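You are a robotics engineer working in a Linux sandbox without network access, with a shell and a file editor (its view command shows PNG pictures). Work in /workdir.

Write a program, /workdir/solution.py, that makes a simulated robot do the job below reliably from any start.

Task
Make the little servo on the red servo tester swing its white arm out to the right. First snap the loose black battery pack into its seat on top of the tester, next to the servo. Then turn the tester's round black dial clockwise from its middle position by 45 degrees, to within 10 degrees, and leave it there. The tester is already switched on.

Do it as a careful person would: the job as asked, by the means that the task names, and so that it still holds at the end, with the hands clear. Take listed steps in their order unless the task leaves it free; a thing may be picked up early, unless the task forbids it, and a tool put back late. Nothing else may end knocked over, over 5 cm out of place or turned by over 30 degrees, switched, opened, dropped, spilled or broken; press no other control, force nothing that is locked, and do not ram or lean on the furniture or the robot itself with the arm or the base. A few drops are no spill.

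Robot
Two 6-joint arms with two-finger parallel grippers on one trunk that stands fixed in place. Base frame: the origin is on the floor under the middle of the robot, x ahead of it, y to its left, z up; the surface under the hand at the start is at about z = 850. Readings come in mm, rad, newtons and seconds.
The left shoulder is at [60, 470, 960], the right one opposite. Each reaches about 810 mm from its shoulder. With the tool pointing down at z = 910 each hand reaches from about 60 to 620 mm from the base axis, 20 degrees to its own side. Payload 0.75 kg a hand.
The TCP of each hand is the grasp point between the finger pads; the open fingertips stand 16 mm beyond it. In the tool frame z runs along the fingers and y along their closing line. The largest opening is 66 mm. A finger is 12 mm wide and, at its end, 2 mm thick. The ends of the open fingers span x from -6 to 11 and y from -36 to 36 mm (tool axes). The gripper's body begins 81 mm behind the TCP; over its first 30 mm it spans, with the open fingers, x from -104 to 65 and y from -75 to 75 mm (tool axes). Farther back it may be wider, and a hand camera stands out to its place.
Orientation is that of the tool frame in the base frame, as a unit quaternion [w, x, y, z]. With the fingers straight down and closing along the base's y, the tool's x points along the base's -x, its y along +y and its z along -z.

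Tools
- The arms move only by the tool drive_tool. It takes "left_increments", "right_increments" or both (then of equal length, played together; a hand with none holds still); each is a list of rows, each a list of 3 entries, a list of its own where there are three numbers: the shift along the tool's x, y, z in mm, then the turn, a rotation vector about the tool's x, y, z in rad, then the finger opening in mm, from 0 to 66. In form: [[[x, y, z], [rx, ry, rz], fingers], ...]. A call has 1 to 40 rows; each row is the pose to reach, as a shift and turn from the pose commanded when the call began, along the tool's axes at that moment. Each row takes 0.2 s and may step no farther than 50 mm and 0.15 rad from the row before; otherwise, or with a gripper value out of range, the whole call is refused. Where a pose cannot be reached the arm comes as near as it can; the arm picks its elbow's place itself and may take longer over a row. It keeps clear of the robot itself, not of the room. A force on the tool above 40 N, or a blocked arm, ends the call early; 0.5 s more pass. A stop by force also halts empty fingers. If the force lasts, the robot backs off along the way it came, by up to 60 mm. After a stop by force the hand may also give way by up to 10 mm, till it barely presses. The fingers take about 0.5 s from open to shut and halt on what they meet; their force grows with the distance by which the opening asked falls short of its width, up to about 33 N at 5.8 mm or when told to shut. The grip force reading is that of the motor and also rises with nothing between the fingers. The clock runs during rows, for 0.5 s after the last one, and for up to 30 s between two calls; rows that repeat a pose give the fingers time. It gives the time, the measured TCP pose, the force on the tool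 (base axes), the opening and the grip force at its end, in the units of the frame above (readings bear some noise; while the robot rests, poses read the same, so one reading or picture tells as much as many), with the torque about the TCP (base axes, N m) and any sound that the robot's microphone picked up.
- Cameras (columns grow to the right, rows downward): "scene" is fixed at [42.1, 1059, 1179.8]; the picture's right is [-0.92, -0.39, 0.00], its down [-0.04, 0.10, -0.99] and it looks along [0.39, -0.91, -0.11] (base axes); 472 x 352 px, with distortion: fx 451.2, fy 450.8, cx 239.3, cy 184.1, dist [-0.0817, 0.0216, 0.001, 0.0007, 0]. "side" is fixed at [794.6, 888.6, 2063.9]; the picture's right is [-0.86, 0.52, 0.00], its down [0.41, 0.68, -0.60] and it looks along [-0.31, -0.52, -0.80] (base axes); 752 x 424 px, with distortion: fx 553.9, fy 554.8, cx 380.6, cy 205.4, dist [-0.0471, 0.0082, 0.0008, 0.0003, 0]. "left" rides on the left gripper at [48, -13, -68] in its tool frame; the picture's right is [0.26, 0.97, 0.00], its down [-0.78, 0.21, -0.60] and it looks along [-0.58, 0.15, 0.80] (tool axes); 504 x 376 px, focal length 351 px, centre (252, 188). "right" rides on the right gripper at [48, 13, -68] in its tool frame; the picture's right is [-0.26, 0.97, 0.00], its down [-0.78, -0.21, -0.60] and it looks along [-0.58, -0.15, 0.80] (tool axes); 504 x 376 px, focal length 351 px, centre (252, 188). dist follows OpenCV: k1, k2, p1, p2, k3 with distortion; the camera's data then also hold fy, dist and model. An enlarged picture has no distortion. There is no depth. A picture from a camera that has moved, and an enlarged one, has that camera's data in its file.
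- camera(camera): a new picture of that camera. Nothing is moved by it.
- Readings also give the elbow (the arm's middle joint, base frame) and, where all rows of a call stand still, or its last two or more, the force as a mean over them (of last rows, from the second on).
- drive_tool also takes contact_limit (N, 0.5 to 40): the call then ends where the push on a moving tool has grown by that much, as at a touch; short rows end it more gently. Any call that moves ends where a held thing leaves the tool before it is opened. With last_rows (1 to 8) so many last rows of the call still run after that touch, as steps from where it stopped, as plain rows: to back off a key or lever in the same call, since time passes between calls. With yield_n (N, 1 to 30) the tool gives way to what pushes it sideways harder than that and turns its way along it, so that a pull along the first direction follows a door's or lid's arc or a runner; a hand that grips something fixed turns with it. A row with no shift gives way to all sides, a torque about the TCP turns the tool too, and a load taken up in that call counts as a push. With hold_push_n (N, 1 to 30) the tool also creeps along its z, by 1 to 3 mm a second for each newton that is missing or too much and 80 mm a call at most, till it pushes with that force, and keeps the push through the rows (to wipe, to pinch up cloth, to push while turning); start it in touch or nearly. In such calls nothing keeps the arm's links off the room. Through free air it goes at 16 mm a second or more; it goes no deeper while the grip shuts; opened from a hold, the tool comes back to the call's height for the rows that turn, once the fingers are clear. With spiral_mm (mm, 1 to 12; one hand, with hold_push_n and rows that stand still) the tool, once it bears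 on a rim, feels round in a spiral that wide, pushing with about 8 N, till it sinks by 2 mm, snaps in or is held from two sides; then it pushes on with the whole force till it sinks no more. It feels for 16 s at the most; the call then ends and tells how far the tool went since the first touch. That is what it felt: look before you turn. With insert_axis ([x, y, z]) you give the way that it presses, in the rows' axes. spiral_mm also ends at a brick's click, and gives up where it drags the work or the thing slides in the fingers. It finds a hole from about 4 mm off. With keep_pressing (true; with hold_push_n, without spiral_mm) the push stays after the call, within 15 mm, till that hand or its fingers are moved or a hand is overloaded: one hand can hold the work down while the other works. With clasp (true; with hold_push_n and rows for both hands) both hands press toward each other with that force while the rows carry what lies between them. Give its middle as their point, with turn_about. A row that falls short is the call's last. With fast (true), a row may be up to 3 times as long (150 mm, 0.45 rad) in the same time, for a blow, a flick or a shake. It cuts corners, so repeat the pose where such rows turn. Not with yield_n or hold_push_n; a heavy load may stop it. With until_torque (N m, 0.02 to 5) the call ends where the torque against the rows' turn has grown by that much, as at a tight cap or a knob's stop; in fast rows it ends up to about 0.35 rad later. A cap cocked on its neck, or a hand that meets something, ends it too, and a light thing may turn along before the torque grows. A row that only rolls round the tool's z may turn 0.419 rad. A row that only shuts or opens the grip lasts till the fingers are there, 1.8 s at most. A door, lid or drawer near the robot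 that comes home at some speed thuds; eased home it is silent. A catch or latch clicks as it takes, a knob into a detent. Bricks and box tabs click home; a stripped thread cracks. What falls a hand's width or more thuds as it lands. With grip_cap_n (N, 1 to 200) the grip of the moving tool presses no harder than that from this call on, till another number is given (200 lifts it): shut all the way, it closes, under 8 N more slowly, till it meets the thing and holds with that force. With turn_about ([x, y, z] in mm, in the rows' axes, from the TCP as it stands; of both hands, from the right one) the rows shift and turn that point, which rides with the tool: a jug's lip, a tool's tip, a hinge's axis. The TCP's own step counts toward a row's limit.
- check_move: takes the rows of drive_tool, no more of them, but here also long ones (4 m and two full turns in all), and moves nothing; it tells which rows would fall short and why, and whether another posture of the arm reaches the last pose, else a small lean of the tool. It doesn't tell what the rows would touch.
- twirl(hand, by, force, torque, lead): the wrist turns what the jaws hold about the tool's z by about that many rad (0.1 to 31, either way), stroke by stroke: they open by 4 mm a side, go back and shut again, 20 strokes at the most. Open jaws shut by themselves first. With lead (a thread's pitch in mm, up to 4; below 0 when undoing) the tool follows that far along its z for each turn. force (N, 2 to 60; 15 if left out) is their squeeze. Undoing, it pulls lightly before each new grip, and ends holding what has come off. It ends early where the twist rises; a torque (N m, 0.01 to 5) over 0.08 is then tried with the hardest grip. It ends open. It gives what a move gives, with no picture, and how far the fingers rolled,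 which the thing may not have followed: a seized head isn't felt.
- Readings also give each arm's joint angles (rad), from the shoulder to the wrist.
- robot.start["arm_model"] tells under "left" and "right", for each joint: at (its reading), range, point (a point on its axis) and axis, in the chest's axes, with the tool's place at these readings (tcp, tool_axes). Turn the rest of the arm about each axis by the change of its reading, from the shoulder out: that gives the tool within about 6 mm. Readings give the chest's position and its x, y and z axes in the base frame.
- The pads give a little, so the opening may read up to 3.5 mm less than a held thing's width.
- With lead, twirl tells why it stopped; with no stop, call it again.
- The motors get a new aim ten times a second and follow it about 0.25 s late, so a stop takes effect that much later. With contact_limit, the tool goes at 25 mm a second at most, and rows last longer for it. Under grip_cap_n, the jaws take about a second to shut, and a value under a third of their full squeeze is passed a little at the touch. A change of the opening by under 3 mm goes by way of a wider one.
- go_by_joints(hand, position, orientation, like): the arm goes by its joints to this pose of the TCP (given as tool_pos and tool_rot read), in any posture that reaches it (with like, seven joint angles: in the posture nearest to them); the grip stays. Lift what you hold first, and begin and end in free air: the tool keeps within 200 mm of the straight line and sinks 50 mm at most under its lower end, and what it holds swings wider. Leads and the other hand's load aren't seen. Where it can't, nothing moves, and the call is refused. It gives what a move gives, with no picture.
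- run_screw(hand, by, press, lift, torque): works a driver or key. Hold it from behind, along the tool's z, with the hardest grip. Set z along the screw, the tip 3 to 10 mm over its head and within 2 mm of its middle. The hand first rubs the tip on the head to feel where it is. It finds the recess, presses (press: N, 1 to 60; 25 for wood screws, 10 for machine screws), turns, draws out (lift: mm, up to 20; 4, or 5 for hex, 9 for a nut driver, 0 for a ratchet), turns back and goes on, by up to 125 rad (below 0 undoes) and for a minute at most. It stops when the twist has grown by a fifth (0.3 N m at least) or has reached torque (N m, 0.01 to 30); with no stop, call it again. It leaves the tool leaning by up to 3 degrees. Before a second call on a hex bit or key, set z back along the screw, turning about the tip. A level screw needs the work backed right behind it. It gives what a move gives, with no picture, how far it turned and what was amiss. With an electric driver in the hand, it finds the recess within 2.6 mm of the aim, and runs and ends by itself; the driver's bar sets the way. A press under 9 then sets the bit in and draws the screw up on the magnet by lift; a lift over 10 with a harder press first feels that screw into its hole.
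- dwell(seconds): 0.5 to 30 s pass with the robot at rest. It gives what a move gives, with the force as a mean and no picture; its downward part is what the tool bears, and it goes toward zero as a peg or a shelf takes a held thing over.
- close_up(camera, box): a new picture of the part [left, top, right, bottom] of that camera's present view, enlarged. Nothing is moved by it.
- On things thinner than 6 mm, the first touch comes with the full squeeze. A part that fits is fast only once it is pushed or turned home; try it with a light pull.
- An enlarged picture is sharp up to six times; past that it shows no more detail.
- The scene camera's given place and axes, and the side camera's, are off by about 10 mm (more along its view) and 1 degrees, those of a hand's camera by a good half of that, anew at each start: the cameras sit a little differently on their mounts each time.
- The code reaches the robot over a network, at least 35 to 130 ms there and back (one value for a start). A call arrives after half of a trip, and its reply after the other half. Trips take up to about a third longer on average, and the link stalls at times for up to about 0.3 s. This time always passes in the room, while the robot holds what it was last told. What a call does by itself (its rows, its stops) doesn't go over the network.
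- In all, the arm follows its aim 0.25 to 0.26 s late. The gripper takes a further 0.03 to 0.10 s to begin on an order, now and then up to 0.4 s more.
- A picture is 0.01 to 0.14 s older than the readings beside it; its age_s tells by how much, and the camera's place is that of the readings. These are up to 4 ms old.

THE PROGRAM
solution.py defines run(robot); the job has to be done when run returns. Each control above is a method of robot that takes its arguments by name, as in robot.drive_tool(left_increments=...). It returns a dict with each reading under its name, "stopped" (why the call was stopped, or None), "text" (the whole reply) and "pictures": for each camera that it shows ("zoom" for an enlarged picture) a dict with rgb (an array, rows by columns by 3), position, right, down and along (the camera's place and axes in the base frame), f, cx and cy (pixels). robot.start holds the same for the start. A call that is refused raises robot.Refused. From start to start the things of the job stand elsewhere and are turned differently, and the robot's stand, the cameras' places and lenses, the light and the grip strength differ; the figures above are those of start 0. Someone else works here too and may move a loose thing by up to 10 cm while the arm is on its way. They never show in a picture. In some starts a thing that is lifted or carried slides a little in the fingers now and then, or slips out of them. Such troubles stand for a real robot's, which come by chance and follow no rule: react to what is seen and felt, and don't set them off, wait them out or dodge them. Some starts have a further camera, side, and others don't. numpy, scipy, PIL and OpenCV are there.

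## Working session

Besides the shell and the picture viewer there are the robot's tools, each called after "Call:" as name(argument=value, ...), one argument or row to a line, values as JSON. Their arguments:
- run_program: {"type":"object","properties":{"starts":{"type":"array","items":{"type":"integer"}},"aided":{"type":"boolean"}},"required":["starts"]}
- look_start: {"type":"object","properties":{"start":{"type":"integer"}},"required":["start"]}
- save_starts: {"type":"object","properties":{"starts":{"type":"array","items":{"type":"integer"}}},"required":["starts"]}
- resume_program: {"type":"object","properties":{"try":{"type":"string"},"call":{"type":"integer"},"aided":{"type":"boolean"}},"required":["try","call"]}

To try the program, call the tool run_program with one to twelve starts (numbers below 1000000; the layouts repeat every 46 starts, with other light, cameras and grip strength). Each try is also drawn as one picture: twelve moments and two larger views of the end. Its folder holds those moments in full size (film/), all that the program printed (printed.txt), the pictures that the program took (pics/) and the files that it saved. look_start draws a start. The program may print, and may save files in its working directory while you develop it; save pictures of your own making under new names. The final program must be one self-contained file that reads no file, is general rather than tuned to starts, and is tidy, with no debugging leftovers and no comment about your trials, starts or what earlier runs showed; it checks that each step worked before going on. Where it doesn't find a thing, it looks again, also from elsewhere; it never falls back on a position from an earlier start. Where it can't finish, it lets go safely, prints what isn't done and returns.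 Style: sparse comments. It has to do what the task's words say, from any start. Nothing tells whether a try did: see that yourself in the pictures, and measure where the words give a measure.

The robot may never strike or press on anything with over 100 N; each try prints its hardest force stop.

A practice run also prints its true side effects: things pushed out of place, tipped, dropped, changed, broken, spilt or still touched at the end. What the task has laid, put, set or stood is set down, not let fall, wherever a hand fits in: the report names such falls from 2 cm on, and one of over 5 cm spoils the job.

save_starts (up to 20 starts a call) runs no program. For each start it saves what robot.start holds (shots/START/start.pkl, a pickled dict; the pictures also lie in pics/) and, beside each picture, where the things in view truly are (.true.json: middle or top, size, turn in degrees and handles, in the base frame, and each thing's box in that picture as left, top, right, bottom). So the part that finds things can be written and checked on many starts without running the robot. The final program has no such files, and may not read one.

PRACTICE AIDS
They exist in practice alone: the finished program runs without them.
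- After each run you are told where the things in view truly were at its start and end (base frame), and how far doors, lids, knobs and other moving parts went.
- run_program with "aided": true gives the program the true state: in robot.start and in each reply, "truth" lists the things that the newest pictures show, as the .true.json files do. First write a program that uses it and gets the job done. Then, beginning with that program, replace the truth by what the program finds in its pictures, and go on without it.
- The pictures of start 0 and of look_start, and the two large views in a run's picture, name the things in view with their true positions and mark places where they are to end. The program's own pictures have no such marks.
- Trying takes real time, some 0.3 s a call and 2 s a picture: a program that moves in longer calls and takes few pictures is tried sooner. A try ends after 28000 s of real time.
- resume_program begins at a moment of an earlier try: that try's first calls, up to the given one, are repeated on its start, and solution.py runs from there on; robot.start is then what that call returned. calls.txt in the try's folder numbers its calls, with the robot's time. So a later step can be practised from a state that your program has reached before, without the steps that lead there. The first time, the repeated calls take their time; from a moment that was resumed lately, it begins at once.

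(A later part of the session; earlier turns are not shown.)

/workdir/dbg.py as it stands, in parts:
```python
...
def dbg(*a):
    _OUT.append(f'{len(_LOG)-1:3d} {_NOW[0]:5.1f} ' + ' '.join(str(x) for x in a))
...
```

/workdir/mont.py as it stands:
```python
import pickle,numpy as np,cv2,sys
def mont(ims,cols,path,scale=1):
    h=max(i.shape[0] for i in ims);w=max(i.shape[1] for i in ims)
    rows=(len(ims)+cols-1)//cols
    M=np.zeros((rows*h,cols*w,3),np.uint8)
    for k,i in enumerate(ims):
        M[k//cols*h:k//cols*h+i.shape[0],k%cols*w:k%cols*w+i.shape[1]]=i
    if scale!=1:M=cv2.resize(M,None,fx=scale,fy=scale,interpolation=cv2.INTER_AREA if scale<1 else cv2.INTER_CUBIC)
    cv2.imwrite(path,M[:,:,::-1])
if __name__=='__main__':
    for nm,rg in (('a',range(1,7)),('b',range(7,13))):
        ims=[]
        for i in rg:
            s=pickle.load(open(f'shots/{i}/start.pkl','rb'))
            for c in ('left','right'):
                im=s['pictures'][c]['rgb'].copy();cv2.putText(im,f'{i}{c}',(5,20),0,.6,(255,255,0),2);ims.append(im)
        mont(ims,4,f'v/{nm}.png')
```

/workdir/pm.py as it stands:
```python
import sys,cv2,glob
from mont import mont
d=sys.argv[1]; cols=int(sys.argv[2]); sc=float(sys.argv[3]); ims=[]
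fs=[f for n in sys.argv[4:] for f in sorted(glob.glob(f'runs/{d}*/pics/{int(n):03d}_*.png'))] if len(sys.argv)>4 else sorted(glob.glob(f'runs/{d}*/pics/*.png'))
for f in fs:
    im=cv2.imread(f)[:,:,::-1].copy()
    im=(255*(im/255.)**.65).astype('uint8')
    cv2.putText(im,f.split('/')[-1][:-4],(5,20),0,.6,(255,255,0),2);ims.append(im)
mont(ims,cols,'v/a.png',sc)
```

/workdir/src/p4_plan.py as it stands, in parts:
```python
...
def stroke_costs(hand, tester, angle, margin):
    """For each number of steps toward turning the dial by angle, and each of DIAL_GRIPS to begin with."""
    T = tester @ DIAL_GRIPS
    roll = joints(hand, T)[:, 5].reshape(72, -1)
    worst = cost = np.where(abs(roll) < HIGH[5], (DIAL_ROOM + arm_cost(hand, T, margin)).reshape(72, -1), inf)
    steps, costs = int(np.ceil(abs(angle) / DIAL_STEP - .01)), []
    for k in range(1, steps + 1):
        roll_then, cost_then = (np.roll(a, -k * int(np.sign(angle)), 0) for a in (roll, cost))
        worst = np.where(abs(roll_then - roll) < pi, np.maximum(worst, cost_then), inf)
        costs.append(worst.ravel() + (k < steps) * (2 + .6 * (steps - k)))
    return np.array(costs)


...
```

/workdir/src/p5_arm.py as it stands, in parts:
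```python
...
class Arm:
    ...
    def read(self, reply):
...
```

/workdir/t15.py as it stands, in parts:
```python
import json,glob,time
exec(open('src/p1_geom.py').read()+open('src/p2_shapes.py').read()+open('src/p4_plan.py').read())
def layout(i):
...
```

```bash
        self.play(self.angles(between(self.tool, goal, shares), self.q[5]), free)

    def travel(self, goal, things, room, then=None):
        """Goes by the lowest way that leaves room; the wrist arrives ready to go on to the pose then."""
        points = gripper_points(round(self.width))
        if self.held is not None:
            points = np.vstack([points, apply(self.held, lattice([(-24, 24, -24, 24, -15, 15)], 12))])
        ends = np.array([self.tool, pulled_in(self.hand, goal)])
        last = self.angles(ends[1:], joints(self.hand, goal if then is None else then)[5])[0]
        for lift in (0, 15, 30, 45, 60, 80, 105, 140, 190):
            tops = [pulled_in(self.hand, shift(z=max(ends[:, 2, 3].min() + lift - T[2, 3], 0)) @ T) for T in ends]
            corners = [self.q, *self.angles(tops[:1], self.q[5]), *self.angles(tops[1:], last[5]), last]
            qs = [self.q]
            for a, b in zip(corners, corners[1:]):
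                qs += list(np.linspace(a, b, int(np.ceil(norm((b - a) * LEVERS) / 32 - .01)) + 1)[1:])
            path = forward(self.hand, np.array(qs))
            gaps = clearance(path, things, points)
            gone = np.r_[0, np.cumsum(norm(np.diff(qs, axis=0) * LEVERS, axis=1))]
            if (gaps > np.minimum(room, np.minimum(gaps[0] + gone / 8, gaps[-1] + (gone[-1] - gone) / 8)) - 2).all():
                before = qs[max(len(qs) - 2, 0)]
                return self.play(qs[1:-1] + [before + (last - before) * share for share in (.5, .8, .95, 1)])
        raise Trouble(f"no free way for the {self.hand} arm")

    def park(self, things):
        self.travel(PARKED[self.hand], things, 45)
        self.read(self.robot.go_by_joints(
            hand=self.hand, position=self.aim[:3, 3].tolist(), like=np.insert(self.q, 2, 0).tolist(),
            orientation=np.roll(Rotation.from_matrix(self.aim[:3, :3]).as_quat(), 1).tolist()))

    def press(self, goal, force):
        """Goes down to goal and on, with each joint aimed so that it pushes straight down with that force."""
        q = self.angles([goal], self.q[5])[0]
        rise = (forward(self.hand, q + 1e-5 * np.eye(6)) - forward(self.hand, q))[:, 2, 3] / 1e-5
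        self.drive(self.command(q - np.arange(0, force + 1, 2)[:, None] * rise / STIFFNESS, q - self.q))

    def grip(self, opening, force=200):
        self.opening = float(opening)
        self.drive([self.aim] * 2, grip_cap_n=force)

    def release(self, opening):
        """Stops pushing, opens and draws back."""
        self.held = None
        self.drive([self.command(self.q, 0)])
        self.grip(opening)
        self.line(pulled_in(self.hand, backed(self.tool, LOOK_FROM)))
        if opening < OPEN:
            self.grip(OPEN)

    def view_of(self, reply, blockers):
        picture = reply["pictures"][self.hand]
        view = View(picture, camera_pose(picture, apply(self.tool, CAMERA_AT[self.hand])),
                    [(self.tool, finger_boxes(self.width)), *blockers])
        if self.width > OPEN - 1 and len(self.finger_images) < 3:
            self.finger_images.append(blur(np.log(view.rgb.sum(2) + 20), 1))
            self.camera_at = CAMERA_AT[self.hand] - fingers_offset(view, self.tool, np.mean(self.finger_images, 0))
        view.at[:3, 3] = apply(self.tool, self.camera_at)
        return view

    def look(self, blockers=()):
        return self.view_of(self.robot.camera(camera=self.hand), blockers)

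    def close_up(self, view, T, box):
        """An enlarged view of the box of a thing at T."""
        uv = np.clip(view.project(lattice([box], 999), T), 0, view.size)
        size = view.size * np.clip(((uv.max(0) - uv.min(0) + 12) / view.size).max(), 1 / 6, 1)
        corner = np.clip((uv.max(0) + uv.min(0) - size) / 2, 0, view.size - size)
        reply = self.robot.close_up(camera=self.hand, box=[int(v) for v in np.r_[corner, corner + size]])
        return View(reply["pictures"]["zoom"], view.at, view.blockers)
E
cat > src/p6_job.py <<'E'

# ---------------------------------------------------------------- the job

DIAL_GOAL, DIAL_TOLERANCE = radians(45), radians(3.5)
DOWN = np.array([0, 0, -1.])
LOOKOUTS = grid(400, 680, -450, 450, 140, TABLE).reshape(-1, 3)
PECKS = grid(-6, 6, -6, 6, .4)[..., :2]


class Job:
    def __init__(self, robot):
        self.arms = {hand: Arm(robot, hand) for hand in SIDE}
        self.arm = None
        self.tester = self.grabbed_at = None
        self.dragged = np.eye(4)
        self.pack, self.picked_at, self.box, self.label = None, None, PACK_BOX, "up"
        self.ground = np.zeros(GROUND.shape[:2])
        self.seated, self.dial = False, None
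        self.margin = 8

    @property
    def snapped(self):
        return any(arm.snapped for arm in self.arms.values())

    def things(self, pack=True):
        known = [(self.tester, TESTER_BOXES + SWUNG_HORN * self.seated)]
        known += [(self.pack, [self.box])] * (pack and (self.arm is None or self.arm.held is None))
        return [(at, boxes) for at, boxes in known if at is not None]

    def clutter(self):
        X = GROUND[self.ground < 0]
        return X[np.all([distance(X, at, boxes) > 15 for at, boxes in self.things()], 0)]

    def use(self, hand):
        if self.arm not in (None, self.arms[hand]):
            self.arm.park(self.things())
        self.arm = self.arms[hand]
        return self.arm

    # ------------------------------------------------------------ finding things

    def look_at(self, target, far, direction=DOWN):
        """A view of the target from about that direction, or None where no hand gets there."""
        costs = both_hands(view_costs, target, direction, far)
        for cost, (hand, arm) in zip(costs, self.arms.items()):
            cost += abs(joints(hand, view_poses(hand, target, far)) - arm.q).max(1) / 6 + .5 * (arm is not self.arm)
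        if not (best := cheapest(costs)):
            return None
        self.use(best[0]).travel(view_poses(best[0], target, far)[best[1]], self.things(), 40)
        return self.arm.look()

    def look_around(self, near):
        first = LOOKOUTS.mean(0) if near is None else np.r_[near[:2, 3], TABLE]
        for target in [first, *LOOKOUTS[np.argsort(norm(LOOKOUTS - first, axis=1))]]:
            if view := self.look_at(target, 380):
                yield view

    def note_tester(self, T):
        """Takes a sighting of the tester; gives the correction that levels the hand's readings."""
        C = levelling(T, self.arm.tool[:3, 3], TESTER_TOP)
        self.tester = C @ T
        if self.grabbed_at is not None:
            self.dragged, self.grabbed_at = self.dragged @ inv(self.grabbed_at) @ self.tester, None
        return C

    def tester_model(self):
        return LOADED_TESTER if self.snapped else BARE_TESTER

    def spot_tester(self, view):
        """Tells whether the view shows the tester, and if so levels the view by it."""
        if (T := search_tester(view, self.tester_model())) is not None:
            C = self.note_tester(T)
            view.at, view.blockers = C @ view.at, [(C @ at, boxes) for at, boxes in view.blockers]
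            dbg("  tester at", show(self.tester))
        return T is not None

    def note_ground(self, view, things):
        seen = bare_ground(view, things)
        self.ground = np.where(seen, seen, self.ground)

    def spot_box(self, view, tester_seen, near=None):
        """Something like the pack, on the table or else on the tester."""
        def allowed(X):
            reach = np.min([norm(X - at, axis=-1) for at in SHOULDER.values()], 0)
            return (reach < 790) & (True if near is None else norm((X - near[:3, 3])[..., :2], axis=-1) < 60)

        def beside(X):
            return allowed(X) & (distance(X, self.tester @ shift(z=10), CASE) > (8 if tester_seen else 35))

        def on_top(X):
            free = (distance(X, self.tester @ shift(z=35), CASE) < 1) & (distance(X, self.tester, SERVO + DIAL) > 14)
            return allowed(X) & free & (distance(X, self.tester @ SEATED, [(0,) * 6]) > 30 * seat_is_bare(view, self.tester))

        return (search_box(view, TABLE, self.things(False), beside)
                or tester_seen and search_box(view, TESTER_TOP, [], on_top))

    def examine(self, T):
        """Looks at what may be the pack from nearer, to learn where it is and which way its label faces."""
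        if not (view := self.look_at(T[:3, 3], 240)):
            return False
        T, box = self.spot_box(view, self.spot_tester(view), T) or (T, None)
        zoom, level = self.arm.close_up(view, T, (-40, 40, -40, 40, -20, 20)), T[2, 3] - (box or FLAT_BOX)[5]
        flat = shift(z=level + PACK_BOX[5] - T[2, 3]) @ T
        upright = search_label(zoom, flat, 16, range(0, 360, 10))
        if upright is not None:
            askew = tilt(upright) > .2
            self.pack = upright if askew else shift(*upright[:2, 3], flat[2, 3]) @ rz(yaw(upright))
            self.box, self.label = PACK_BOX, "up"
        elif box:
            self.pack, self.box, self.label = T, box, "down" if box == FLAT_BOX else "side"
        else:
            return False
        self.note_ground(view, self.things())
        if self.label == "side":
            self.find_label_side()
        dbg("  pack at", show(self.pack), self.label)
        return True

    def find_label_side(self):
        """Turns the frame of a pack that stands on its side so that the label faces along -x."""
        for pack in sorted((self.pack, self.pack @ rz(pi)), key=lambda T: -T[0, 0]):
            if view := self.look_at(pack[:3, 3], 220, pack[:3, :3] @ [.7, 0, -.7]):
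                T = (self.spot_box(view, False, pack) or [pack])[0]
                face = pose(pack[:3, :3], T[:3, 3]) @ ry(-pi / 2)
                zoom = self.arm.close_up(view, face, (-35, 35, -35, 35, 0, 15))
                found = search_label(zoom, face, 18, range(0, 360, 90), (-15, 0, 15)) is not None
                self.pack = pack if found else pack @ rz(pi)
                return

    def check_seat(self, view):
        """Whether the view shows the snapped pack in its seat."""
        seat = self.tester @ SEATED
        T = search_label(self.arm.close_up(view, seat, (-30, 30, -30, 30, 0, 15)), seat, 8, (0,), (-8, 0, 8))
        dbg("  in seat", T is not None and show(inv(seat) @ T))
        return T is not None and norm((inv(seat) @ T)[:2, 3]) < 5 and abs(yaw(inv(seat) @ T)) < .1

    def check_dial(self, view, tester):
        zoom = self.arm.close_up(view, tester @ shift(*DIAL_AT), (-16, 16, -16, 16, 10, 18))
        if (angle := read_dial(zoom, tester)) is not None:
            self.dial = angle
        dbg("  dial", angle and round(degrees(angle), 1))
        return angle is not None

    def survey(self):
        view = next(filter(self.spot_tester, self.look_around(self.tester)), None)
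        if view is None:
            raise Trouble("the tester is nowhere to be seen")
        self.seated = self.snapped and self.check_seat(view)
        if self.seated:
            self.pack, self.box, self.label = self.tester @ SEATED, PACK_BOX, "up"
            self.note_ground(view, self.things())
            self.check_dial(view, self.tester)
            return
        self.note_ground(view, self.things(False))
        further = ((view, self.spot_tester(view)) for view in self.look_around(self.tester if self.pack is None else self.pack))
        for view, tester_seen in itertools.chain([(view, True)], further):
            if (found := self.spot_box(view, tester_seen)) and self.examine(found[0]):
                return
        raise Trouble("the pack is nowhere to be seen")

    # ------------------------------------------------------------ coming up to things

    def see_tester(self, guess):
        self.view = self.arm.look()
        T = fit_tester(self.view, self.tester_model(), guess)[0]
        if T is None and (T := search_tester(self.view, self.tester_model())) is None:
            raise Trouble("the tester is not where it was")
        self.note_tester(T)
        if self.seated:
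            self.pack = self.tester @ SEATED
        return T

    def see_pack(self, guess):
        view, T = self.arm.look(), None
        if self.label == "up":
            T = search_label(view, guess, 8)
            if T is None:
                T = search_label(view, guess, 45, (-10, 0, 10), (-15, 0, 15))
        elif found := search_box(view, self.pack[2, 3] - self.box[5], [],
                                 lambda X: norm((X - guess[:3, 3])[..., :2], axis=-1) < 45, [self.box]):
            period = pi if self.label == "side" else pi / 2
            T = found[0] @ rz(period * round(wrap(yaw(guess) - yaw(found[0])) / period))
        if T is None:
            raise Trouble("the pack is not where it was")
        self.pack = T if tilt(self.pack) > .2 else shift(*T[:2, 3], self.pack[2, 3]) @ rz(yaw(T))
        return T

    def close_in(self, hand, at, grips, costs, see, distances):
        """Measures a thing anew from each of the distances; gives its pose and the index of the best grip."""
        arm, k = self.use(hand), None
        for far in distances:
            cost = costs(at) + (0 if k is None else norm(grips - grips[k], axis=(1, 2)).clip(0, 1) * 3)
            if cost.min() == inf:
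                raise Trouble(f"the {hand} hand finds no grip within reach")
            k = cost.argmin()
            arm.travel(backed(at @ grips[k], far), self.things(), 30, at @ grips[k])
            guess, at = at, see(at)
            dbg("   close", hand, far, k, round(cost[k], 1), "jump", show(inv(guess) @ at), "q", arm.q)
            if (np.array(apart(guess, at)) > (50, .35)).any():
                raise Trouble("something has been moved")
        if abs(arm.q[5] + wrap(joints(hand, at @ grips[k])[5] - arm.q[5])) > HIGH[5] + .16:
            raise Trouble(f"the {hand} wrist can't turn far enough")
        return at, k

    # ------------------------------------------------------------ the pack

    def pick(self, hand, costs):
        pack, k = self.close_in(hand, self.pack, GRASPS, lambda at: costs + arm_cost(hand, at @ GRASPS, 0),
                                self.see_pack, (80, 30))
        arm = self.arm
        arm.grip(PACK_OPENING)
        arm.line(pack @ GRASPS[k])
        arm.grip(0)
        dbg("  gripped", arm.width, arm.squeeze, "off", show(inv(pack) @ arm.tool @ inv(GRASPS[k])))
        if min(abs(arm.width + 1 - side) for side in (30, 44, 48)) > 3.5:
            raise Trouble("the fingers didn't close on the pack")
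        self.picked_at, arm.held = pack, inv(arm.tool) @ pack
        arm.line(pulled_in(hand, shift(z=20) @ arm.tool))
        if self.label == "up":
            self.check_held(arm.look())

    def check_held(self, view):
        arm = self.arm
        if (T := search_label(view, arm.tool @ arm.held, 12, (-10, 0, 10))) is None:
            raise Trouble("the pack can't be made out between the fingers")
        dbg("   held moved", show(inv(arm.tool @ arm.held) @ T))
        arm.held = inv(arm.tool) @ T

    def set_down(self, place):
        arm, down = self.arm, place @ inv(self.arm.held)
        arm.travel(shift(z=25) @ down, self.things(), 15, down)
        if self.label == "up":
            self.check_held(arm.look())
        down = place @ inv(arm.held)
        arm.line(pulled_in(arm.hand, shift(z=7) @ down))
        arm.press(pulled_in(arm.hand, shift(z=-4) @ down), 6)
        dbg("  set down", show(inv(place) @ arm.tool @ arm.held))
        self.pack = place
        arm.release(PACK_OPENING)

    def move_pack(self, picks, wishes, tip_over):
        """Picks the pack and sets it down elsewhere, tipped toward its far side if asked."""
        holds, box = (TIPPED, STANDING_BOX if self.label == "down" else FLAT_BOX) if tip_over else (GRASPS, self.box)
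        known = sample(blur(self.ground != 0, 8), (SPOTS[None, :, :2] - GROUND[0, 0, :2]) / CELL)[0] > .45
        free = norm(SPOTS[:, None] - self.clutter(), axis=-1).min(1, initial=inf) > 55
        free &= distance(SPOTS, self.tester, CASE) > 65
        for spots in (SPOTS[free & known], SPOTS[free]):
            if plan := plan_set_down(spots, box[5], self.pack, picks, holds, wishes, self.things(False), self.margin + 15):
                break
        else:
            raise Trouble("no place to set the pack down")
        hand, k, place = plan
        dbg("MOVE PACK", hand, k, show(place), tip_over)
        same = (HEADINGS == HEADINGS[k]) & (picks[list(SIDE).index(hand)] < inf)
        self.pick(hand, np.where(same, 10 * abs(LEANS - LEANS[k]), inf))
        self.set_down(place @ holds[k] @ inv(GRASPS[k]))

    def seat_pack(self, hand, picks):
        """Measures the seat with the empty hand in its working posture, then fetches the pack."""
        tester, k = self.close_in(hand, self.tester, SEATED @ GRASPS, lambda at: picks + seat_costs(hand, at, 0),
                                  self.see_tester, (80, 40, 15))
        self.arm.line(pulled_in(hand, backed(self.arm.tool, 45)))
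        same = (HEADINGS == HEADINGS[k]) & (picks + seat_costs(hand, tester, 0) < inf)
        self.pick(hand, np.where(same, 10 * abs(LEANS - LEANS[k]), inf))
        self.press_home(tester)

    def press_home(self, tester):
        """Presses the pack where its sockets are likeliest to meet the studs, until it snaps."""
        arm = self.arm

        def over(z, offset=(0, 0)):
            return tester @ shift(*offset, z) @ SEATED @ inv(arm.held)

        arm.travel(over(35), self.things(), 12, over(0))
        chance, drift = np.exp(-norm(PECKS, axis=-1) ** 2 / 8), np.zeros(2)
        for peck in range(10):
            view = arm.look()
            self.check_held(view)
            view.blockers.append((arm.tool @ arm.held, [(-23, 23, -25, 25, -16, 16)]))
            seen, share, count = fit_edges(BARE_TESTER, view, tester, (9, 6, 4, 2, 2), (1e6, 1e6, 2e4, 3, 3, 100))
            dbg("   past the pack", show(inv(tester @ SEATED) @ seen @ SEATED), round(share, 2), count)
            if share < .25:
                raise Trouble("the tester is not where it was")
            if clearance(self.tester @ inv(tester) @ over(0), self.things(), gripper_points(round(arm.width))) < 0:
                raise Trouble("the pack has slid too far in the fingers")
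            target = PECKS.reshape(-1, 2)[blur(chance, 2).argmax()]
            arm.line(over(18, target - drift))
            arm.line(over(6, target - drift))
            landed = inv(tester @ SEATED) @ arm.tool @ arm.held
            arm.press(over(2, target - drift), 10)
            dbg("  peck", target.round(1), show(landed), "->", show(inv(tester @ SEATED) @ arm.tool @ arm.held), arm.snapped)
            if arm.snapped:
                self.pack = self.tester @ SEATED
                return arm.release(PACK_OPENING)
            drift += .6 * (landed[:2, 3] - target)
            chance *= 1 - .9 * np.exp(-(norm(PECKS - landed[:2, 3], axis=-1) / 1.7) ** 4)
            arm.line(pulled_in(arm.hand, over(28)))
        raise Trouble("the pack didn't snap in")

    def work_on_pack(self):
        for arm in self.arms.values():
            arm.snapped = False
        room = room_cost(self.pack @ GRASPS, self.things(False), PACK_OPENING)
        picks = room + both_hands(arm_cost, self.pack @ GRASPS, self.margin)
        if self.label == "up":
            wishes = both_hands(seat_costs, self.tester, self.margin)
        else:
            wishes = np.tile(np.where((LEANS > .6) & ((HEADINGS == 0) | (self.label == "down")), 0, inf), (2, 1))
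        best = cheapest(picks + wishes)
        if best and self.label == "up":
            dbg("SEAT", best, round((picks + wishes).min(), 1))
            self.seat_pack(best[0], picks[list(SIDE).index(best[0])])
        elif best:
            self.move_pack(picks + wishes, None, True)
        else:
            self.move_pack(picks, wishes, False)

    # ------------------------------------------------------------ the tester

    def slide_tester(self, goals):
        """Holds the tester by its servo and slides it to the first of the goals that it can."""
        room = np.full(len(SERVO_GRIPS), inf)
        for width in set(SERVO_OPENINGS):
            room[SERVO_OPENINGS == width] = room_cost(self.tester @ SERVO_GRIPS[SERVO_OPENINGS == width], self.things(), width)
        obstacles = self.clutter()
        if not self.seated:
            obstacles = np.vstack([obstacles, apply(self.pack, lattice([self.box], 20))])
        for goal in itertools.islice(goals, 300):
            move = inv(self.tester) @ goal
            best = cheapest(room + both_hands(slide_costs, self.tester, move, self.margin))
            if best and free_to_slide(self.tester, goal, obstacles):
                break
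        else:
            raise Trouble("no way to slide the tester")
        hand = best[0]
        dbg("SLIDE", best, show(move))
        tester, k = self.close_in(hand, self.tester, SERVO_GRIPS, lambda at: room + slide_costs(hand, at, move, 0),
                                  self.see_tester, (80, 30))
        arm = self.arm
        arm.grip(SERVO_OPENINGS[k])
        arm.line(tester @ SERVO_GRIPS[k])
        self.grabbed_at = self.tester
        arm.grip(0, 20)
        dbg("  gripped servo", arm.width, arm.squeeze)
        if arm.width < 14:
            raise Trouble("the fingers didn't close on the servo")
        end = tester @ move @ SERVO_HOLDS[k]
        arm.line(pulled_in(hand, shift(z=-1) @ end), free=False)
        dbg("  slid", show(inv(end) @ arm.tool))
        guess = arm.tool @ inv(SERVO_HOLDS[k])
        arm.release(SERVO_OPENINGS[k])
        self.see_tester(guess)
        dbg("  dragged", show(self.dragged))

    def turn_dial(self):
        angle = (self.dial or 0) - DIAL_GOAL
        best = cheapest(both_hands(stroke_costs, self.tester, angle, self.margin))
        if not best:
            raise Trouble("the dial is out of reach")
        hand = best[0]
        dbg("DIAL", best, round(degrees(angle)))
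        tester, k = self.close_in(hand, self.tester, DIAL_GRIPS, lambda at: stroke_costs(hand, at, angle, 0).min(0),
                                  self.see_tester, (80, 32))
        arm = self.arm
        if self.check_dial(self.view, tester) and abs(self.dial - DIAL_GOAL - angle) > radians(8):
            return
        part = DIAL_STEP * (stroke_costs(hand, tester, angle, 0)[:, k].argmin() + 1.5)
        part = np.clip((self.dial or 0) - DIAL_GOAL, -part, part)
        arm.grip(DIAL_OPENING)
        arm.line(tester @ DIAL_GRIPS[k])
        arm.grip(0, 12)
        dbg("  gripped dial", arm.width, arm.squeeze, "off", show(inv(tester @ DIAL_GRIPS[k]) @ arm.tool))
        if not 16 < arm.width < 30:
            raise Trouble("the fingers didn't close on the dial")
        axis, start = tester @ shift(*DIAL_AT), arm.tool
        turns = np.linspace(0, part, int(abs(part) / radians(3)) + 3)[1:]
        arm.play(arm.angles([pulled_in(hand, T) for T in shift(z=-1) @ axis @ rz(turns) @ inv(axis) @ start], arm.q[5]), False)
        self.dial = (self.dial or 0) - yaw(inv(axis) @ arm.tool @ inv(start) @ axis)
        dbg("  turned", round(degrees(part)), "->", round(degrees(self.dial), 1))
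        arm.release(DIAL_OPENING)
        tester = self.see_tester(tester)
        self.check_dial(self.view, tester)

    # ------------------------------------------------------------ all of it

    def undone(self):
        wants = [("the pack is not snapped into its seat", self.seated),
                 ("the dial is not at 45 degrees", self.dial is not None and abs(self.dial - DIAL_GOAL) < DIAL_TOLERANCE),
                 ("the tester is not back in its place", displacement(self.dragged) < 1.1)]
        return [what for what, done in wants if not done]

    def step(self):
        """Takes the next step; tells whether it needs a look from above afterward."""
        home = self.tester @ inv(self.dragged)
        if self.seated and self.dial is not None and abs(self.dial - DIAL_GOAL) < DIAL_TOLERANCE:
            self.slide_tester(iter(between(self.tester, home, (1, .85, .7, .55, .4))))
        elif not within_reach(self.tester, self.seated, self.margin):
            self.slide_tester(nearer_places(home, self.seated, self.margin + 10))
        elif self.seated:
            self.turn_dial()
        else:
            self.work_on_pack()

    def let_go(self):
        """Sets down what is held, opens the fingers and takes the hand away."""
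        arm = self.arm
        if arm.held is not None and not arm.snapped:
            self.set_down(self.picked_at)
        elif arm.opening < OPEN or arm.tool[2, 3] < TESTER_TOP + 70:
            arm.release(min(max(arm.width + 14, DIAL_OPENING), OPEN))
        arm.park(self.things())


def run(robot):
    job, setbacks = Job(robot), 0
    for arm in job.arms.values():
        arm.park([])
    for _ in range(30):
        try:
            job.survey()
            if not job.undone():
                break
            job.step()
        except (Trouble, robot.Refused) as trouble:
            dbg("TROUBLE", trouble)
            print("Setback:", trouble)
            setbacks += 1
            job.let_go()
            if setbacks > 8:
                break
    job.let_go()
    print("Not done: " + "; ".join(job.undone()) if job.undone() else "Done.")
E
python3 - <<'E'
s=open('/workdir/src/p3_vis.py').read()
s=s.replace('def search_box(view, level, things, allowed=lambda X: True):','def search_box(view, level, things, allowed, boxes=(FLAT_BOX, STANDING_BOX)):')
s=s.replace("[:6]], (FLAT_BOX, STANDING_BOX)):","[:6]], boxes):")
s=s.replace('''def read_dial(''','''def seat_is_bare(view, tester):
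    r, g, b = sample(blur(view.rgb, 1), view.project(grid(28, 48, 26, 26, 20), tester))[0].T
    return (g > 1.5 * b + 3).all()


def read_dial(''')
open('/workdir/src/p3_vis.py','w').write(s)
E
cat > build.py <<'E'
import sys,re
parts=[open(f'src/{n}.py').read() for n in ('p1_geom','p2_shapes','p3_vis','p4_plan','p5_arm','p6_job')]
code='\n'.join(parts)
if 'final' in sys.argv:
    code='\n'.join(l for l in code.split('\n') if not l.strip().startswith('dbg('))
else:
    code=code.replace('\ndef run(robot):','\ndef run_job(robot):')+open('dbg.py').read()+(open(sys.argv[1]).read() if len(sys.argv)>1 else '')+'''
def run(robot):
    try: run_job(Spy(robot))
    except Exception:
        import traceback; dbg(traceback.format_exc()); print('CRASH', traceback.format_exc()[-300:])
    dump()
'''
open('solution.py','w').write(code)
E
cat > dbg.py <<'E'

import pickle as _pk, re as _re
np.set_printoptions(suppress=True, linewidth=170, precision=2, legacy='1.25')
_LOG = []
_OUT = []
_NOW = [0]
def dbg(*a):
    _OUT.append(f'{len(_LOG)-1:3d} {_NOW[0]:5.1f} ' + ' '.join(str(x) for x in a))
def show(T):
    return f"{T[:3,3].round(1)} r{degrees(rotvec(T)).round(1)}"
class Spy:
    def __init__(s, robot):
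        s.r = robot; s.start = robot.start; s.Refused = robot.Refused; _LOG.append(('start', {}, robot.start))
    def __getattr__(s, name):
        def call(**k):
            r = getattr(s.r, name)(**k)
            _LOG.append((name, k, r if name in ('camera', 'close_up') else {a: b for a, b in r.items() if a != 'pictures'}))
            _NOW[0] = r.get('time_s', _NOW[0])
            extra = [l for l in r['text'].split('\n') if not _re.match(r'(left|right)[_ ]|chest|time_s|taken|stops so far|[\d.]+ times', l)]
            if extra: dbg('  #', name, extra)
            return r
        return call
def dump():
    _pk.dump(_LOG, open('log.pkl', 'wb')); open('dbg.txt', 'w').write('\n'.join(_OUT) + '\n')
E
python3 build.py && cat > t16.py <<'E'
import json,glob,time,sys
from solution import *
def layout(i):
    T={}
    for f in glob.glob(f'shots/{i}/pics/*.true.json'):
        for t in json.load(open(f))['things']: T[t['name']]=t
    f=lambda t,z:shift(*t['centre'][:2],z)@rz(radians(t['yaw']))
    return f(T['servo tester'],880),f(T['battery pack'],865),T
def servo_room(T,things):
    room=np.full(len(SERVO_GRIPS),inf)
    for w in set(SERVO_OPENINGS): room[SERVO_OPENINGS==w]=room_cost(T@SERVO_GRIPS[SERVO_OPENINGS==w],things,w)
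    return room
def plan(i,T,B,ty):
    t0=time.time();home=T;out=[]
    clutter=np.array([[506+d*.64,ty-62+d*.77,850] for d in (-22,0,22)]+[[570+a,ty+b,850] for a in(-25,0,25) for b in(-35,0,35)]+[[538,ty+135,850],[528,ty+62,850]])
    if not within_reach(T,False,8):
        room=servo_room(T,[(T,TESTER_BOXES),(B,[PACK_BOX])]);obst=np.vstack([clutter,apply(B,lattice([PACK_BOX],20))])
        for n,goal in enumerate(itertools.islice(nearer_places(home,False,18),300)):
            best=cheapest(room+both_hands(slide_costs,T,inv(T)@goal,8))
            if best and free_to_slide(T,goal,obst): break
        else: print(i,'NO DRAG',T[:2,3],degrees(yaw(T)));return
        k=best[1];out.append(f'drag {best[0]} side{GRIP_SIDE[k]} askew{degrees(GRIP_ASKEW[k]):.0f} lean{degrees(GRIP_LEAN[k]):.0f} n{n} {(goal-T)[:2,3]} {degrees(wrap(yaw(goal)-yaw(T))):.0f}');T=goal
    wishes=both_hands(seat_costs,T,8);things=[(T,TESTER_BOXES)]
    P=lambda B:room_cost(B@GRASPS,things,60.)+both_hands(arm_cost,B@GRASPS,8)
    if not cheapest(P(B)+wishes):
        free=(norm(SPOTS[:,None]-clutter,axis=-1).min(1)>55)&(distance(SPOTS,T,CASE)>65)
        r=plan_set_down(SPOTS[free],15,B,P(B),GRASPS,wishes,things,23)
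        if r is None: print(i,'NO SET');return
        out.append(f'move {r[0]} {r[2][:2,3]} {degrees(yaw(r[2])):.0f}');B=r[2]
    h,k=cheapest(P(B)+wishes);out.append(f'seat {h} {degrees(LEANS[k]):.0f} {(P(B)+wishes).min():.1f}')
    c=both_hands(stroke_costs,T,radians(-45),8);h,n,k=cheapest(c);out.append(f'dial {h} {5*(n+1)} lean{degrees(lean_of(DIAL_GRIPS[k])):.0f} {c.min():.1f}')
    if displacement(inv(home)@T)>1.1:
        room=servo_room(T,[(T,TESTER_BOXES+SWUNG_HORN),(T@SEATED,[PACK_BOX])])
        out.append('BACK '+str([bool(cheapest(room+both_hands(slide_costs,T,inv(T)@g,8))) for g in between(T,home,(1,.7,.55,.4))]))
    print(i,' | '.join(out),f'{time.time()-t0:.1f}s',flush=True)
if __name__=='__main__':
  for i in range(36):
    T,B,W=layout(i);plan(i,T,B,W['practice board']['centre'][1] if 'practice board' in W else T[1,3]+170)
E
time python3 t16.py
```

```text
0 drag left side0 askew0 lean30 n0 [-10. -10.] -6 | seat right 42 2.2 | dial right 45 lean36 0.6 0.4s
1 drag left side0 askew0 lean36 n0 [-50.  20.] 12 | seat left 36 3.3 | dial left 45 lean30 0.6 | BACK [True, True, True, True] 0.7s
2 seat left 36 0.7 | dial left 45 lean36 1.7 0.2s
3 seat right 24 0.1 | dial right 45 lean-18 2.3 0.2s
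4 drag left side1 askew-7 lean48 n0 [-30.  30.] -24 | move right [420. -80.] 180 | seat left 42 2.2 | dial left 45 lean36 1.5 | BACK [False, False, False, False] 1.5s
5 seat right 36 1.4 | dial right 45 lean30 0.2 0.3s
6 seat right 42 1.3 | dial left 45 lean30 1.1 0.2s
7 seat right 36 0.7 | dial left 45 lean36 1.7 0.2s
8 drag right side0 askew0 lean30 n0 [-20. -10.] 12 | seat right 36 2.7 | dial right 45 lean30 0.2 0.5s
9 move right [460. -80.] -75 | seat left 36 2.1 | dial left 45 lean36 1.7 1.1s
10 move right [420. -40.] 150 | seat left 24 0.9 | dial left 20 lean42 7.8 0.7s
11 seat left 42 2.3 | dial left 35 lean42 5.1 0.3s
12 drag right side0 askew0 lean24 n0 [-20. -20.] 12 | seat right 36 2.8 | dial right 45 lean36 1.8 0.5s
13 move left [420.   0.] 165 | seat left 24 0.1 | dial left 20 lean36 7.0 0.8s
14 drag right side1 askew22 lean54 n25 [-10. -10.] 12 | seat right 42 1.7 | dial right 35 lean42 5.1 1.0s
15 drag right side0 askew0 lean30 n0 [-30. -20.] 0 | seat right 36 2.7 | dial right 35 lean42 5.4 0.4s
16 move right [ 460. -160.] 180 | seat right 30 0.4 | dial left 20 lean42 8.2 1.5s
17 seat left 36 3.1 | dial left 45 lean42 2.5 0.2s
18 seat right 24 0.1 | dial left 10 lean48 9.0 0.2s
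19 seat right 30 0.6 | dial right 45 lean36 1.3 0.1s
20 drag right side-1 askew-15 lean30 n0 [-40. -30.] -24 | seat right 12 2.4 | dial right 25 lean24 6.3 | BACK [False, False, False, False] 5.5s
21 drag left side0 askew0 lean36 n0 [-10. -20.] 0 | seat right 42 3.5 | dial right 45 lean42 2.0 0.4s
22 drag left side1 askew0 lean42 n0 [-20.  10.] -12 | move right [420. -80.] 180 | seat left 42 2.0 | dial left 45 lean30 0.5 1.0s
23 move left [420.   0.] 165 | seat left 24 0.4 | dial left 20 lean48 6.8 0.6s
24 seat right 24 0.1 | dial left 45 lean36 1.6 0.1s
25 seat right 30 1.6 | dial right 45 lean30 0.4 0.2s
26 move right [380. -80.] 60 | seat left 24 0.6 | dial right 45 lean30 0.5 1.1s
27 seat right 24 2.7 | dial right 45 lean30 0.2 0.1s
28 drag right side1 askew0 lean48 n0 [-20. -20.] -18 | seat right 42 2.3 | dial right 45 lean30 0.5 0.4s
29 move left [420.   0.] 180 | seat left 24 1.3 | dial left 35 lean42 5.4 0.7s
30 seat right 24 0.1 | dial right 40 lean42 4.8 0.1s
31 seat right 24 0.1 | dial left 45 lean30 0.5 0.1s
32 drag left side0 askew0 lean24 n0 [-10.  10.] 6 | seat left 36 3.1 | dial left 45 lean30 0.5 0.3s
33 seat right 42 1.4 | dial right 45 lean30 0.2 0.1s
34 drag left side0 askew-7 lean42 n0 [-20. -20.] -12 | seat right 42 3.6 | dial right 45 lean42 2.2 0.3s
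35 drag left side-1 askew0 lean36 n0 [-40.  10.] 18 | move right [460.   0.] 0 | seat left 24 0.1 | dial left 5 lean42 7.7 4.5s
real	0m31.017s
user	0m26.482s
sys	0m1.147s
```

```bash
cd /workdir && python3 - <<'E'
s=open('src/p4_plan.py').read()
s=s.replace("costs.append(worst.ravel() + (k < steps) * (2 + .6 * (steps - k)))","costs.append(worst.ravel() + 2 * (steps / k - 1) + (k < steps))")
open('src/p4_plan.py','w').write(s)
E
python3 build.py; cat > d.sh <<'E'
#!/bin/bash
# d.sh RUN [grep -v pattern]
f=$(ls -d runs/$1* | tail -1)
grep -v "${2:-      miss\|    tester\|    label\|    fingers}" $f/dbg.txt | cut -c1-${W:-190}
E
chmod +x d.sh
```

```text
(no output)
```

Call:
run_program(
  starts=[3],
)

```text
start 3: the program ran to its end; ended at 297 s after 113 calls; force stops 0; side effects: none; picture: runs/013_start3/film.png
truly, at the start (base frame, mm): servo tester middle [485.0, -88.0, 884.0], turned 161.0 degrees; servo angle dial middle [529.0, -78.0, 889.0], turned to -0.0 degrees (shut -90.0, open 90.0); sweep button middle [454.0, -48.0, 883.0], slid to -0.0 (shut 0.0, open 3.0); servo tester switch middle [488.0, -60.0, 882.0], turned to 12.0 degrees (shut -12.0, open 12.0); servo horn middle [501.0, -129.0, 921.0], turned to -0.0 degrees (shut -92.0, open 92.0); jumper wire middle [506.0, 28.0, 852.0], turned 50.0 degrees; battery pack middle [450.0, -250.0, 865.0], turned -90.0 degrees; jumper wire middle [529.0, 151.0, 852.0], turned -55.0 degrees; practice board middle [570.0, 90.0, 858.0], turned -86.0 degrees; flux brush middle [538.0, 225.0, 866.0], turned -32.0 degrees; jumper wire middle [569.0, 179.0, 852.0], turned -15.0 degrees; alcohol dispenser dish middle [550.0, 300.0, 950.0], slid to -0.0 (shut 0.0, open 7.0); three-way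 terminal block middle [628.0, 115.0, 857.0], turned -62.0 degrees; alcohol dispenser middle [550.0, 300.0, 894.0], turned -90.0 degrees
truly, at the end (base frame, mm): servo tester middle [485.0, -88.0, 884.0], turned 161.0 degrees; servo angle dial middle [529.0, -78.0, 889.0], turned to -0.0 degrees (shut -90.0, open 90.0); alcohol dispenser dish middle [550.0, 300.0, 950.0], slid to -0.0 (shut 0.0, open 7.0); vise crank middle [540.0, 533.0, 886.0], turned to 0.0 degrees (shut 0.0, open 3960.0); battery pack middle [450.0, -250.0, 865.0], turned -90.0 degrees; printed block middle [555.0, 422.0, 863.0], turned -66.0 degrees; alcohol dispenser middle [550.0, 300.0, 894.0], turned -90.0 degrees; scrap cup middle [550.0, 670.0, 880.0], turned -90.0 degrees; vise jaw middle [630.0, 535.0, 885.0], slid to 0.0 (shut 0.0, open 44.0); flux brush middle [538.0, 225.0, 866.0], turned -32.0 degrees; servo horn middle [501.0, -129.0, 921.0], turned to -0.0 degrees (shut -92.0, open 92.0)
truly, parts that move: servo angle dial turns from -90 (shut) to 90 (open) degrees: -0 at the start, -0 to -0 on the way, -0 at the end; sweep button slides from 0 (shut) to 3 (open) mm: -0 at the start, -0 to -0 on the way, -0 at the end; servo tester switch turns from -12 (shut) to 12 (open) degrees: 12 at the start, 12 to 12 on the way, 12 at the end; servo horn turns from -92 (shut) to 92 (open) degrees: -0 at the start, -0 to -0 on the way, -0 at the end; alcohol dispenser dish slides from 0 (shut) to 7 (open) mm: -0 at the start, -0 to -0 on the way, -0 at the end; vise crank turns from 0 (shut) to 3960 (open) degrees: 0 at the start, 0 to 0 on the way, 0 at the end; vise jaw slides from 0 (shut) to 44 (open) mm: 0 at the start, 0 to 0 on the way, 0 at the end
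Setback: the pack is not where it was
Setback: the pack is not where it was
Setback: the pack is not where it was
Setback: the pack is not where it was
Setback: the pack is not where it was
Setback: the pack is not where it was
Setback: the pack is not where it was
Setback: the pack is not where it was
Setback: the pack is not where it was
Not done: the pack is not snapped into its seat; the dial is not at 45 degrees
```

```bash
cd /workdir && ./d.sh 013 xxx | head -48; python3 pm.py 013 3 1 $(ls runs/013_start3/pics | grep png | cut -c1-3 | sort -u | sed -n 2,10p)
```

```text
  0   0.0     fingers [ 4.65 -0.65 -5.6 ] 0.52
  0   0.0     fingers [11.    1.65 -2.65] 0.48
  1   7.9       miss [-4.1  0.1  4.5] [  9. -18.  -1. -10.   3.   6.]
  3  13.6       miss [-2.   2.5  2.4] [ 14. -13.   3.  -4.  -5.   7.]
  5  22.4       miss [-0.3  1.4  0.5] [ 3.  5. -9. -2.  4. -4.]
  6  22.4     fingers [11.    1.35 -2.65] 0.6
  6  22.4     tester [ 491.1 -110.4  881. ] r[ -2.3   5.2 163.9] 0.84 319
  6  22.4     tester [ 550.5 -130.8  876.1] r[  3.4   4.9 -19.4] 0.11 38
  6  22.4     tester [503.3 -95.3 901.2] r[ 3.3  3.6 62.7] 0.08 29
  6  22.4     tester [ 473.8 -121.2  865.9] r[   8.4   11.7 -146.2] 0.09 34
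  6  22.4     tester [ 501.5 -125.8  873.7] r[  -5.8   -5.6 -107. ] 0.16 59
  6  22.4   tester at [486.3 -93.1 880. ] r[  0.  -0. 164.]
  6  22.4     boxes 0.36 [711. 310.] 15; 0.34 [625. 231.] 15; 0.28 [707. 315.] 23;
  6  22.4     boxes 0.51 [445. -99.] 15; 0.02 [444. -99.] 23; -0.00 [ 515. -125.] 23;
  7  27.5       miss [-0.2  1.7 -2.6] [ 1.  4.  2.  4. -2.  3.]
  8  27.5     fingers [11.    1.35 -2.8 ] 0.6
  8  27.5     tester [ 485.1 -107.7  876.9] r[ -0.7   5.6 164. ] 0.85 322
  8  27.5     tester [501.3 -86.7 875.5] r[-0.2 -5.  61.3] 0.1 39
  8  27.5     tester [ 462.3 -124.8  881.1] r[  -6.1   16.7 -144.8] 0.11 41
  8  27.5     tester [462.6 -66.3 855.9] r[-15.8 -18.   45.6] 0.09 32
  8  27.5     tester [442.9 -74.2 846.6] r[ -7.    9.4 145. ] 0.07 27
  8  27.5   tester at [485.2 -89.8 880. ] r[  0.   -0.  164.1]
  8  27.5     boxes 0.38 [ 470. -223.] 15; 0.32 [ 469. -230.] 23; 0.14 [547.  61.] 15;
  8  27.5     boxes 0.96 [ 443. -108.] 23; 0.60 [ 443. -110.] 15; -0.00 [ 515. -121.] 23;
  9  33.2       miss [0.5 0.5 0.2] [ 1.  2. -1. -4. -1.  5.]
 10  33.2     tester [486.7 -99.5 877.6] r[ -1.1   5.3 164.6] 0.85 322
 10  33.2     tester [ 471.1 -117.7  875. ] r[   1.4    7.6 -147.5] 0.09 36
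 10  33.2     tester [450.8 -54.5 850.2] r[ -8.9  -9.2 131.4] 0.06 23
 10  33.2     tester [496.8 -48.2 871.7] r[ -8.5 -10.9 -14.6] 0.12 40
 10  33.2     tester [492.5 -86.4 882. ] r[-12.6  -0.6  74.1] 0.12 44
 10  33.2   tester at [486.  -88.4 880. ] r[  0.    0.  164.6]
 10  33.2     boxes
 10  33.2     boxes 0.84 [ 441. -107.] 23; 0.34 [ 444. -113.] 15; -0.00 [ 483. -109.] 23;
 11  33.2     label [446.2 -92.6 896.9] r[ -1.2  -3.6 -15.6] 0.22
 11  33.2     label [ 439.7 -113.8  887. ] r[  5.6 -14.6 163.6] 0.24
 11  33.2     label [ 442.9 -106.4  886.8] r[  -3.1   -3.3 -105.8] 0.21
 11  33.2   pack at [ 440.8 -107.4  895. ] r[ 0.  0. 74.] down
 11  33.2 MOVE PACK right 42 [ 420. -200.  873.] r[  -0.   -0. -120.] True
 12  38.7       miss [ 0.2 -0.2  2. ] [-1. -7.  3.  1. -4. -2.]
 13  38.7     boxes 0.19 [ 431. -102.] 23;
 13  38.7 TROUBLE the pack is not where it was
 14  46.0       miss [-3.7 -1.1  5.1] [ -5. -18.  -2.   3.   3.   5.]
 16  54.5       miss [ 1.1  0.4 -0.7] [ -2.  11. -18.   3.   9. -11.]
 17  54.5     tester [ 483.2 -106.4  878. ] r[  0.2   5.8 163.9] 0.87 329
 17  54.5     tester [487.7 -94.1 923.5] r[ 0.4 -9.9 74.4] 0.13 48
 17  54.5     tester [499.  -87.9 861.7] r[-2.9  0.2 59.9] 0.1 38
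 17  54.5     tester [ 465.8 -126.9  887.5] r[   4.3    6.8 -145.4] 0.09 34
 17  54.5     tester [491.1 -52.7 886.8] r[  7.6 -20.1 -15.6] 0.11 43
```

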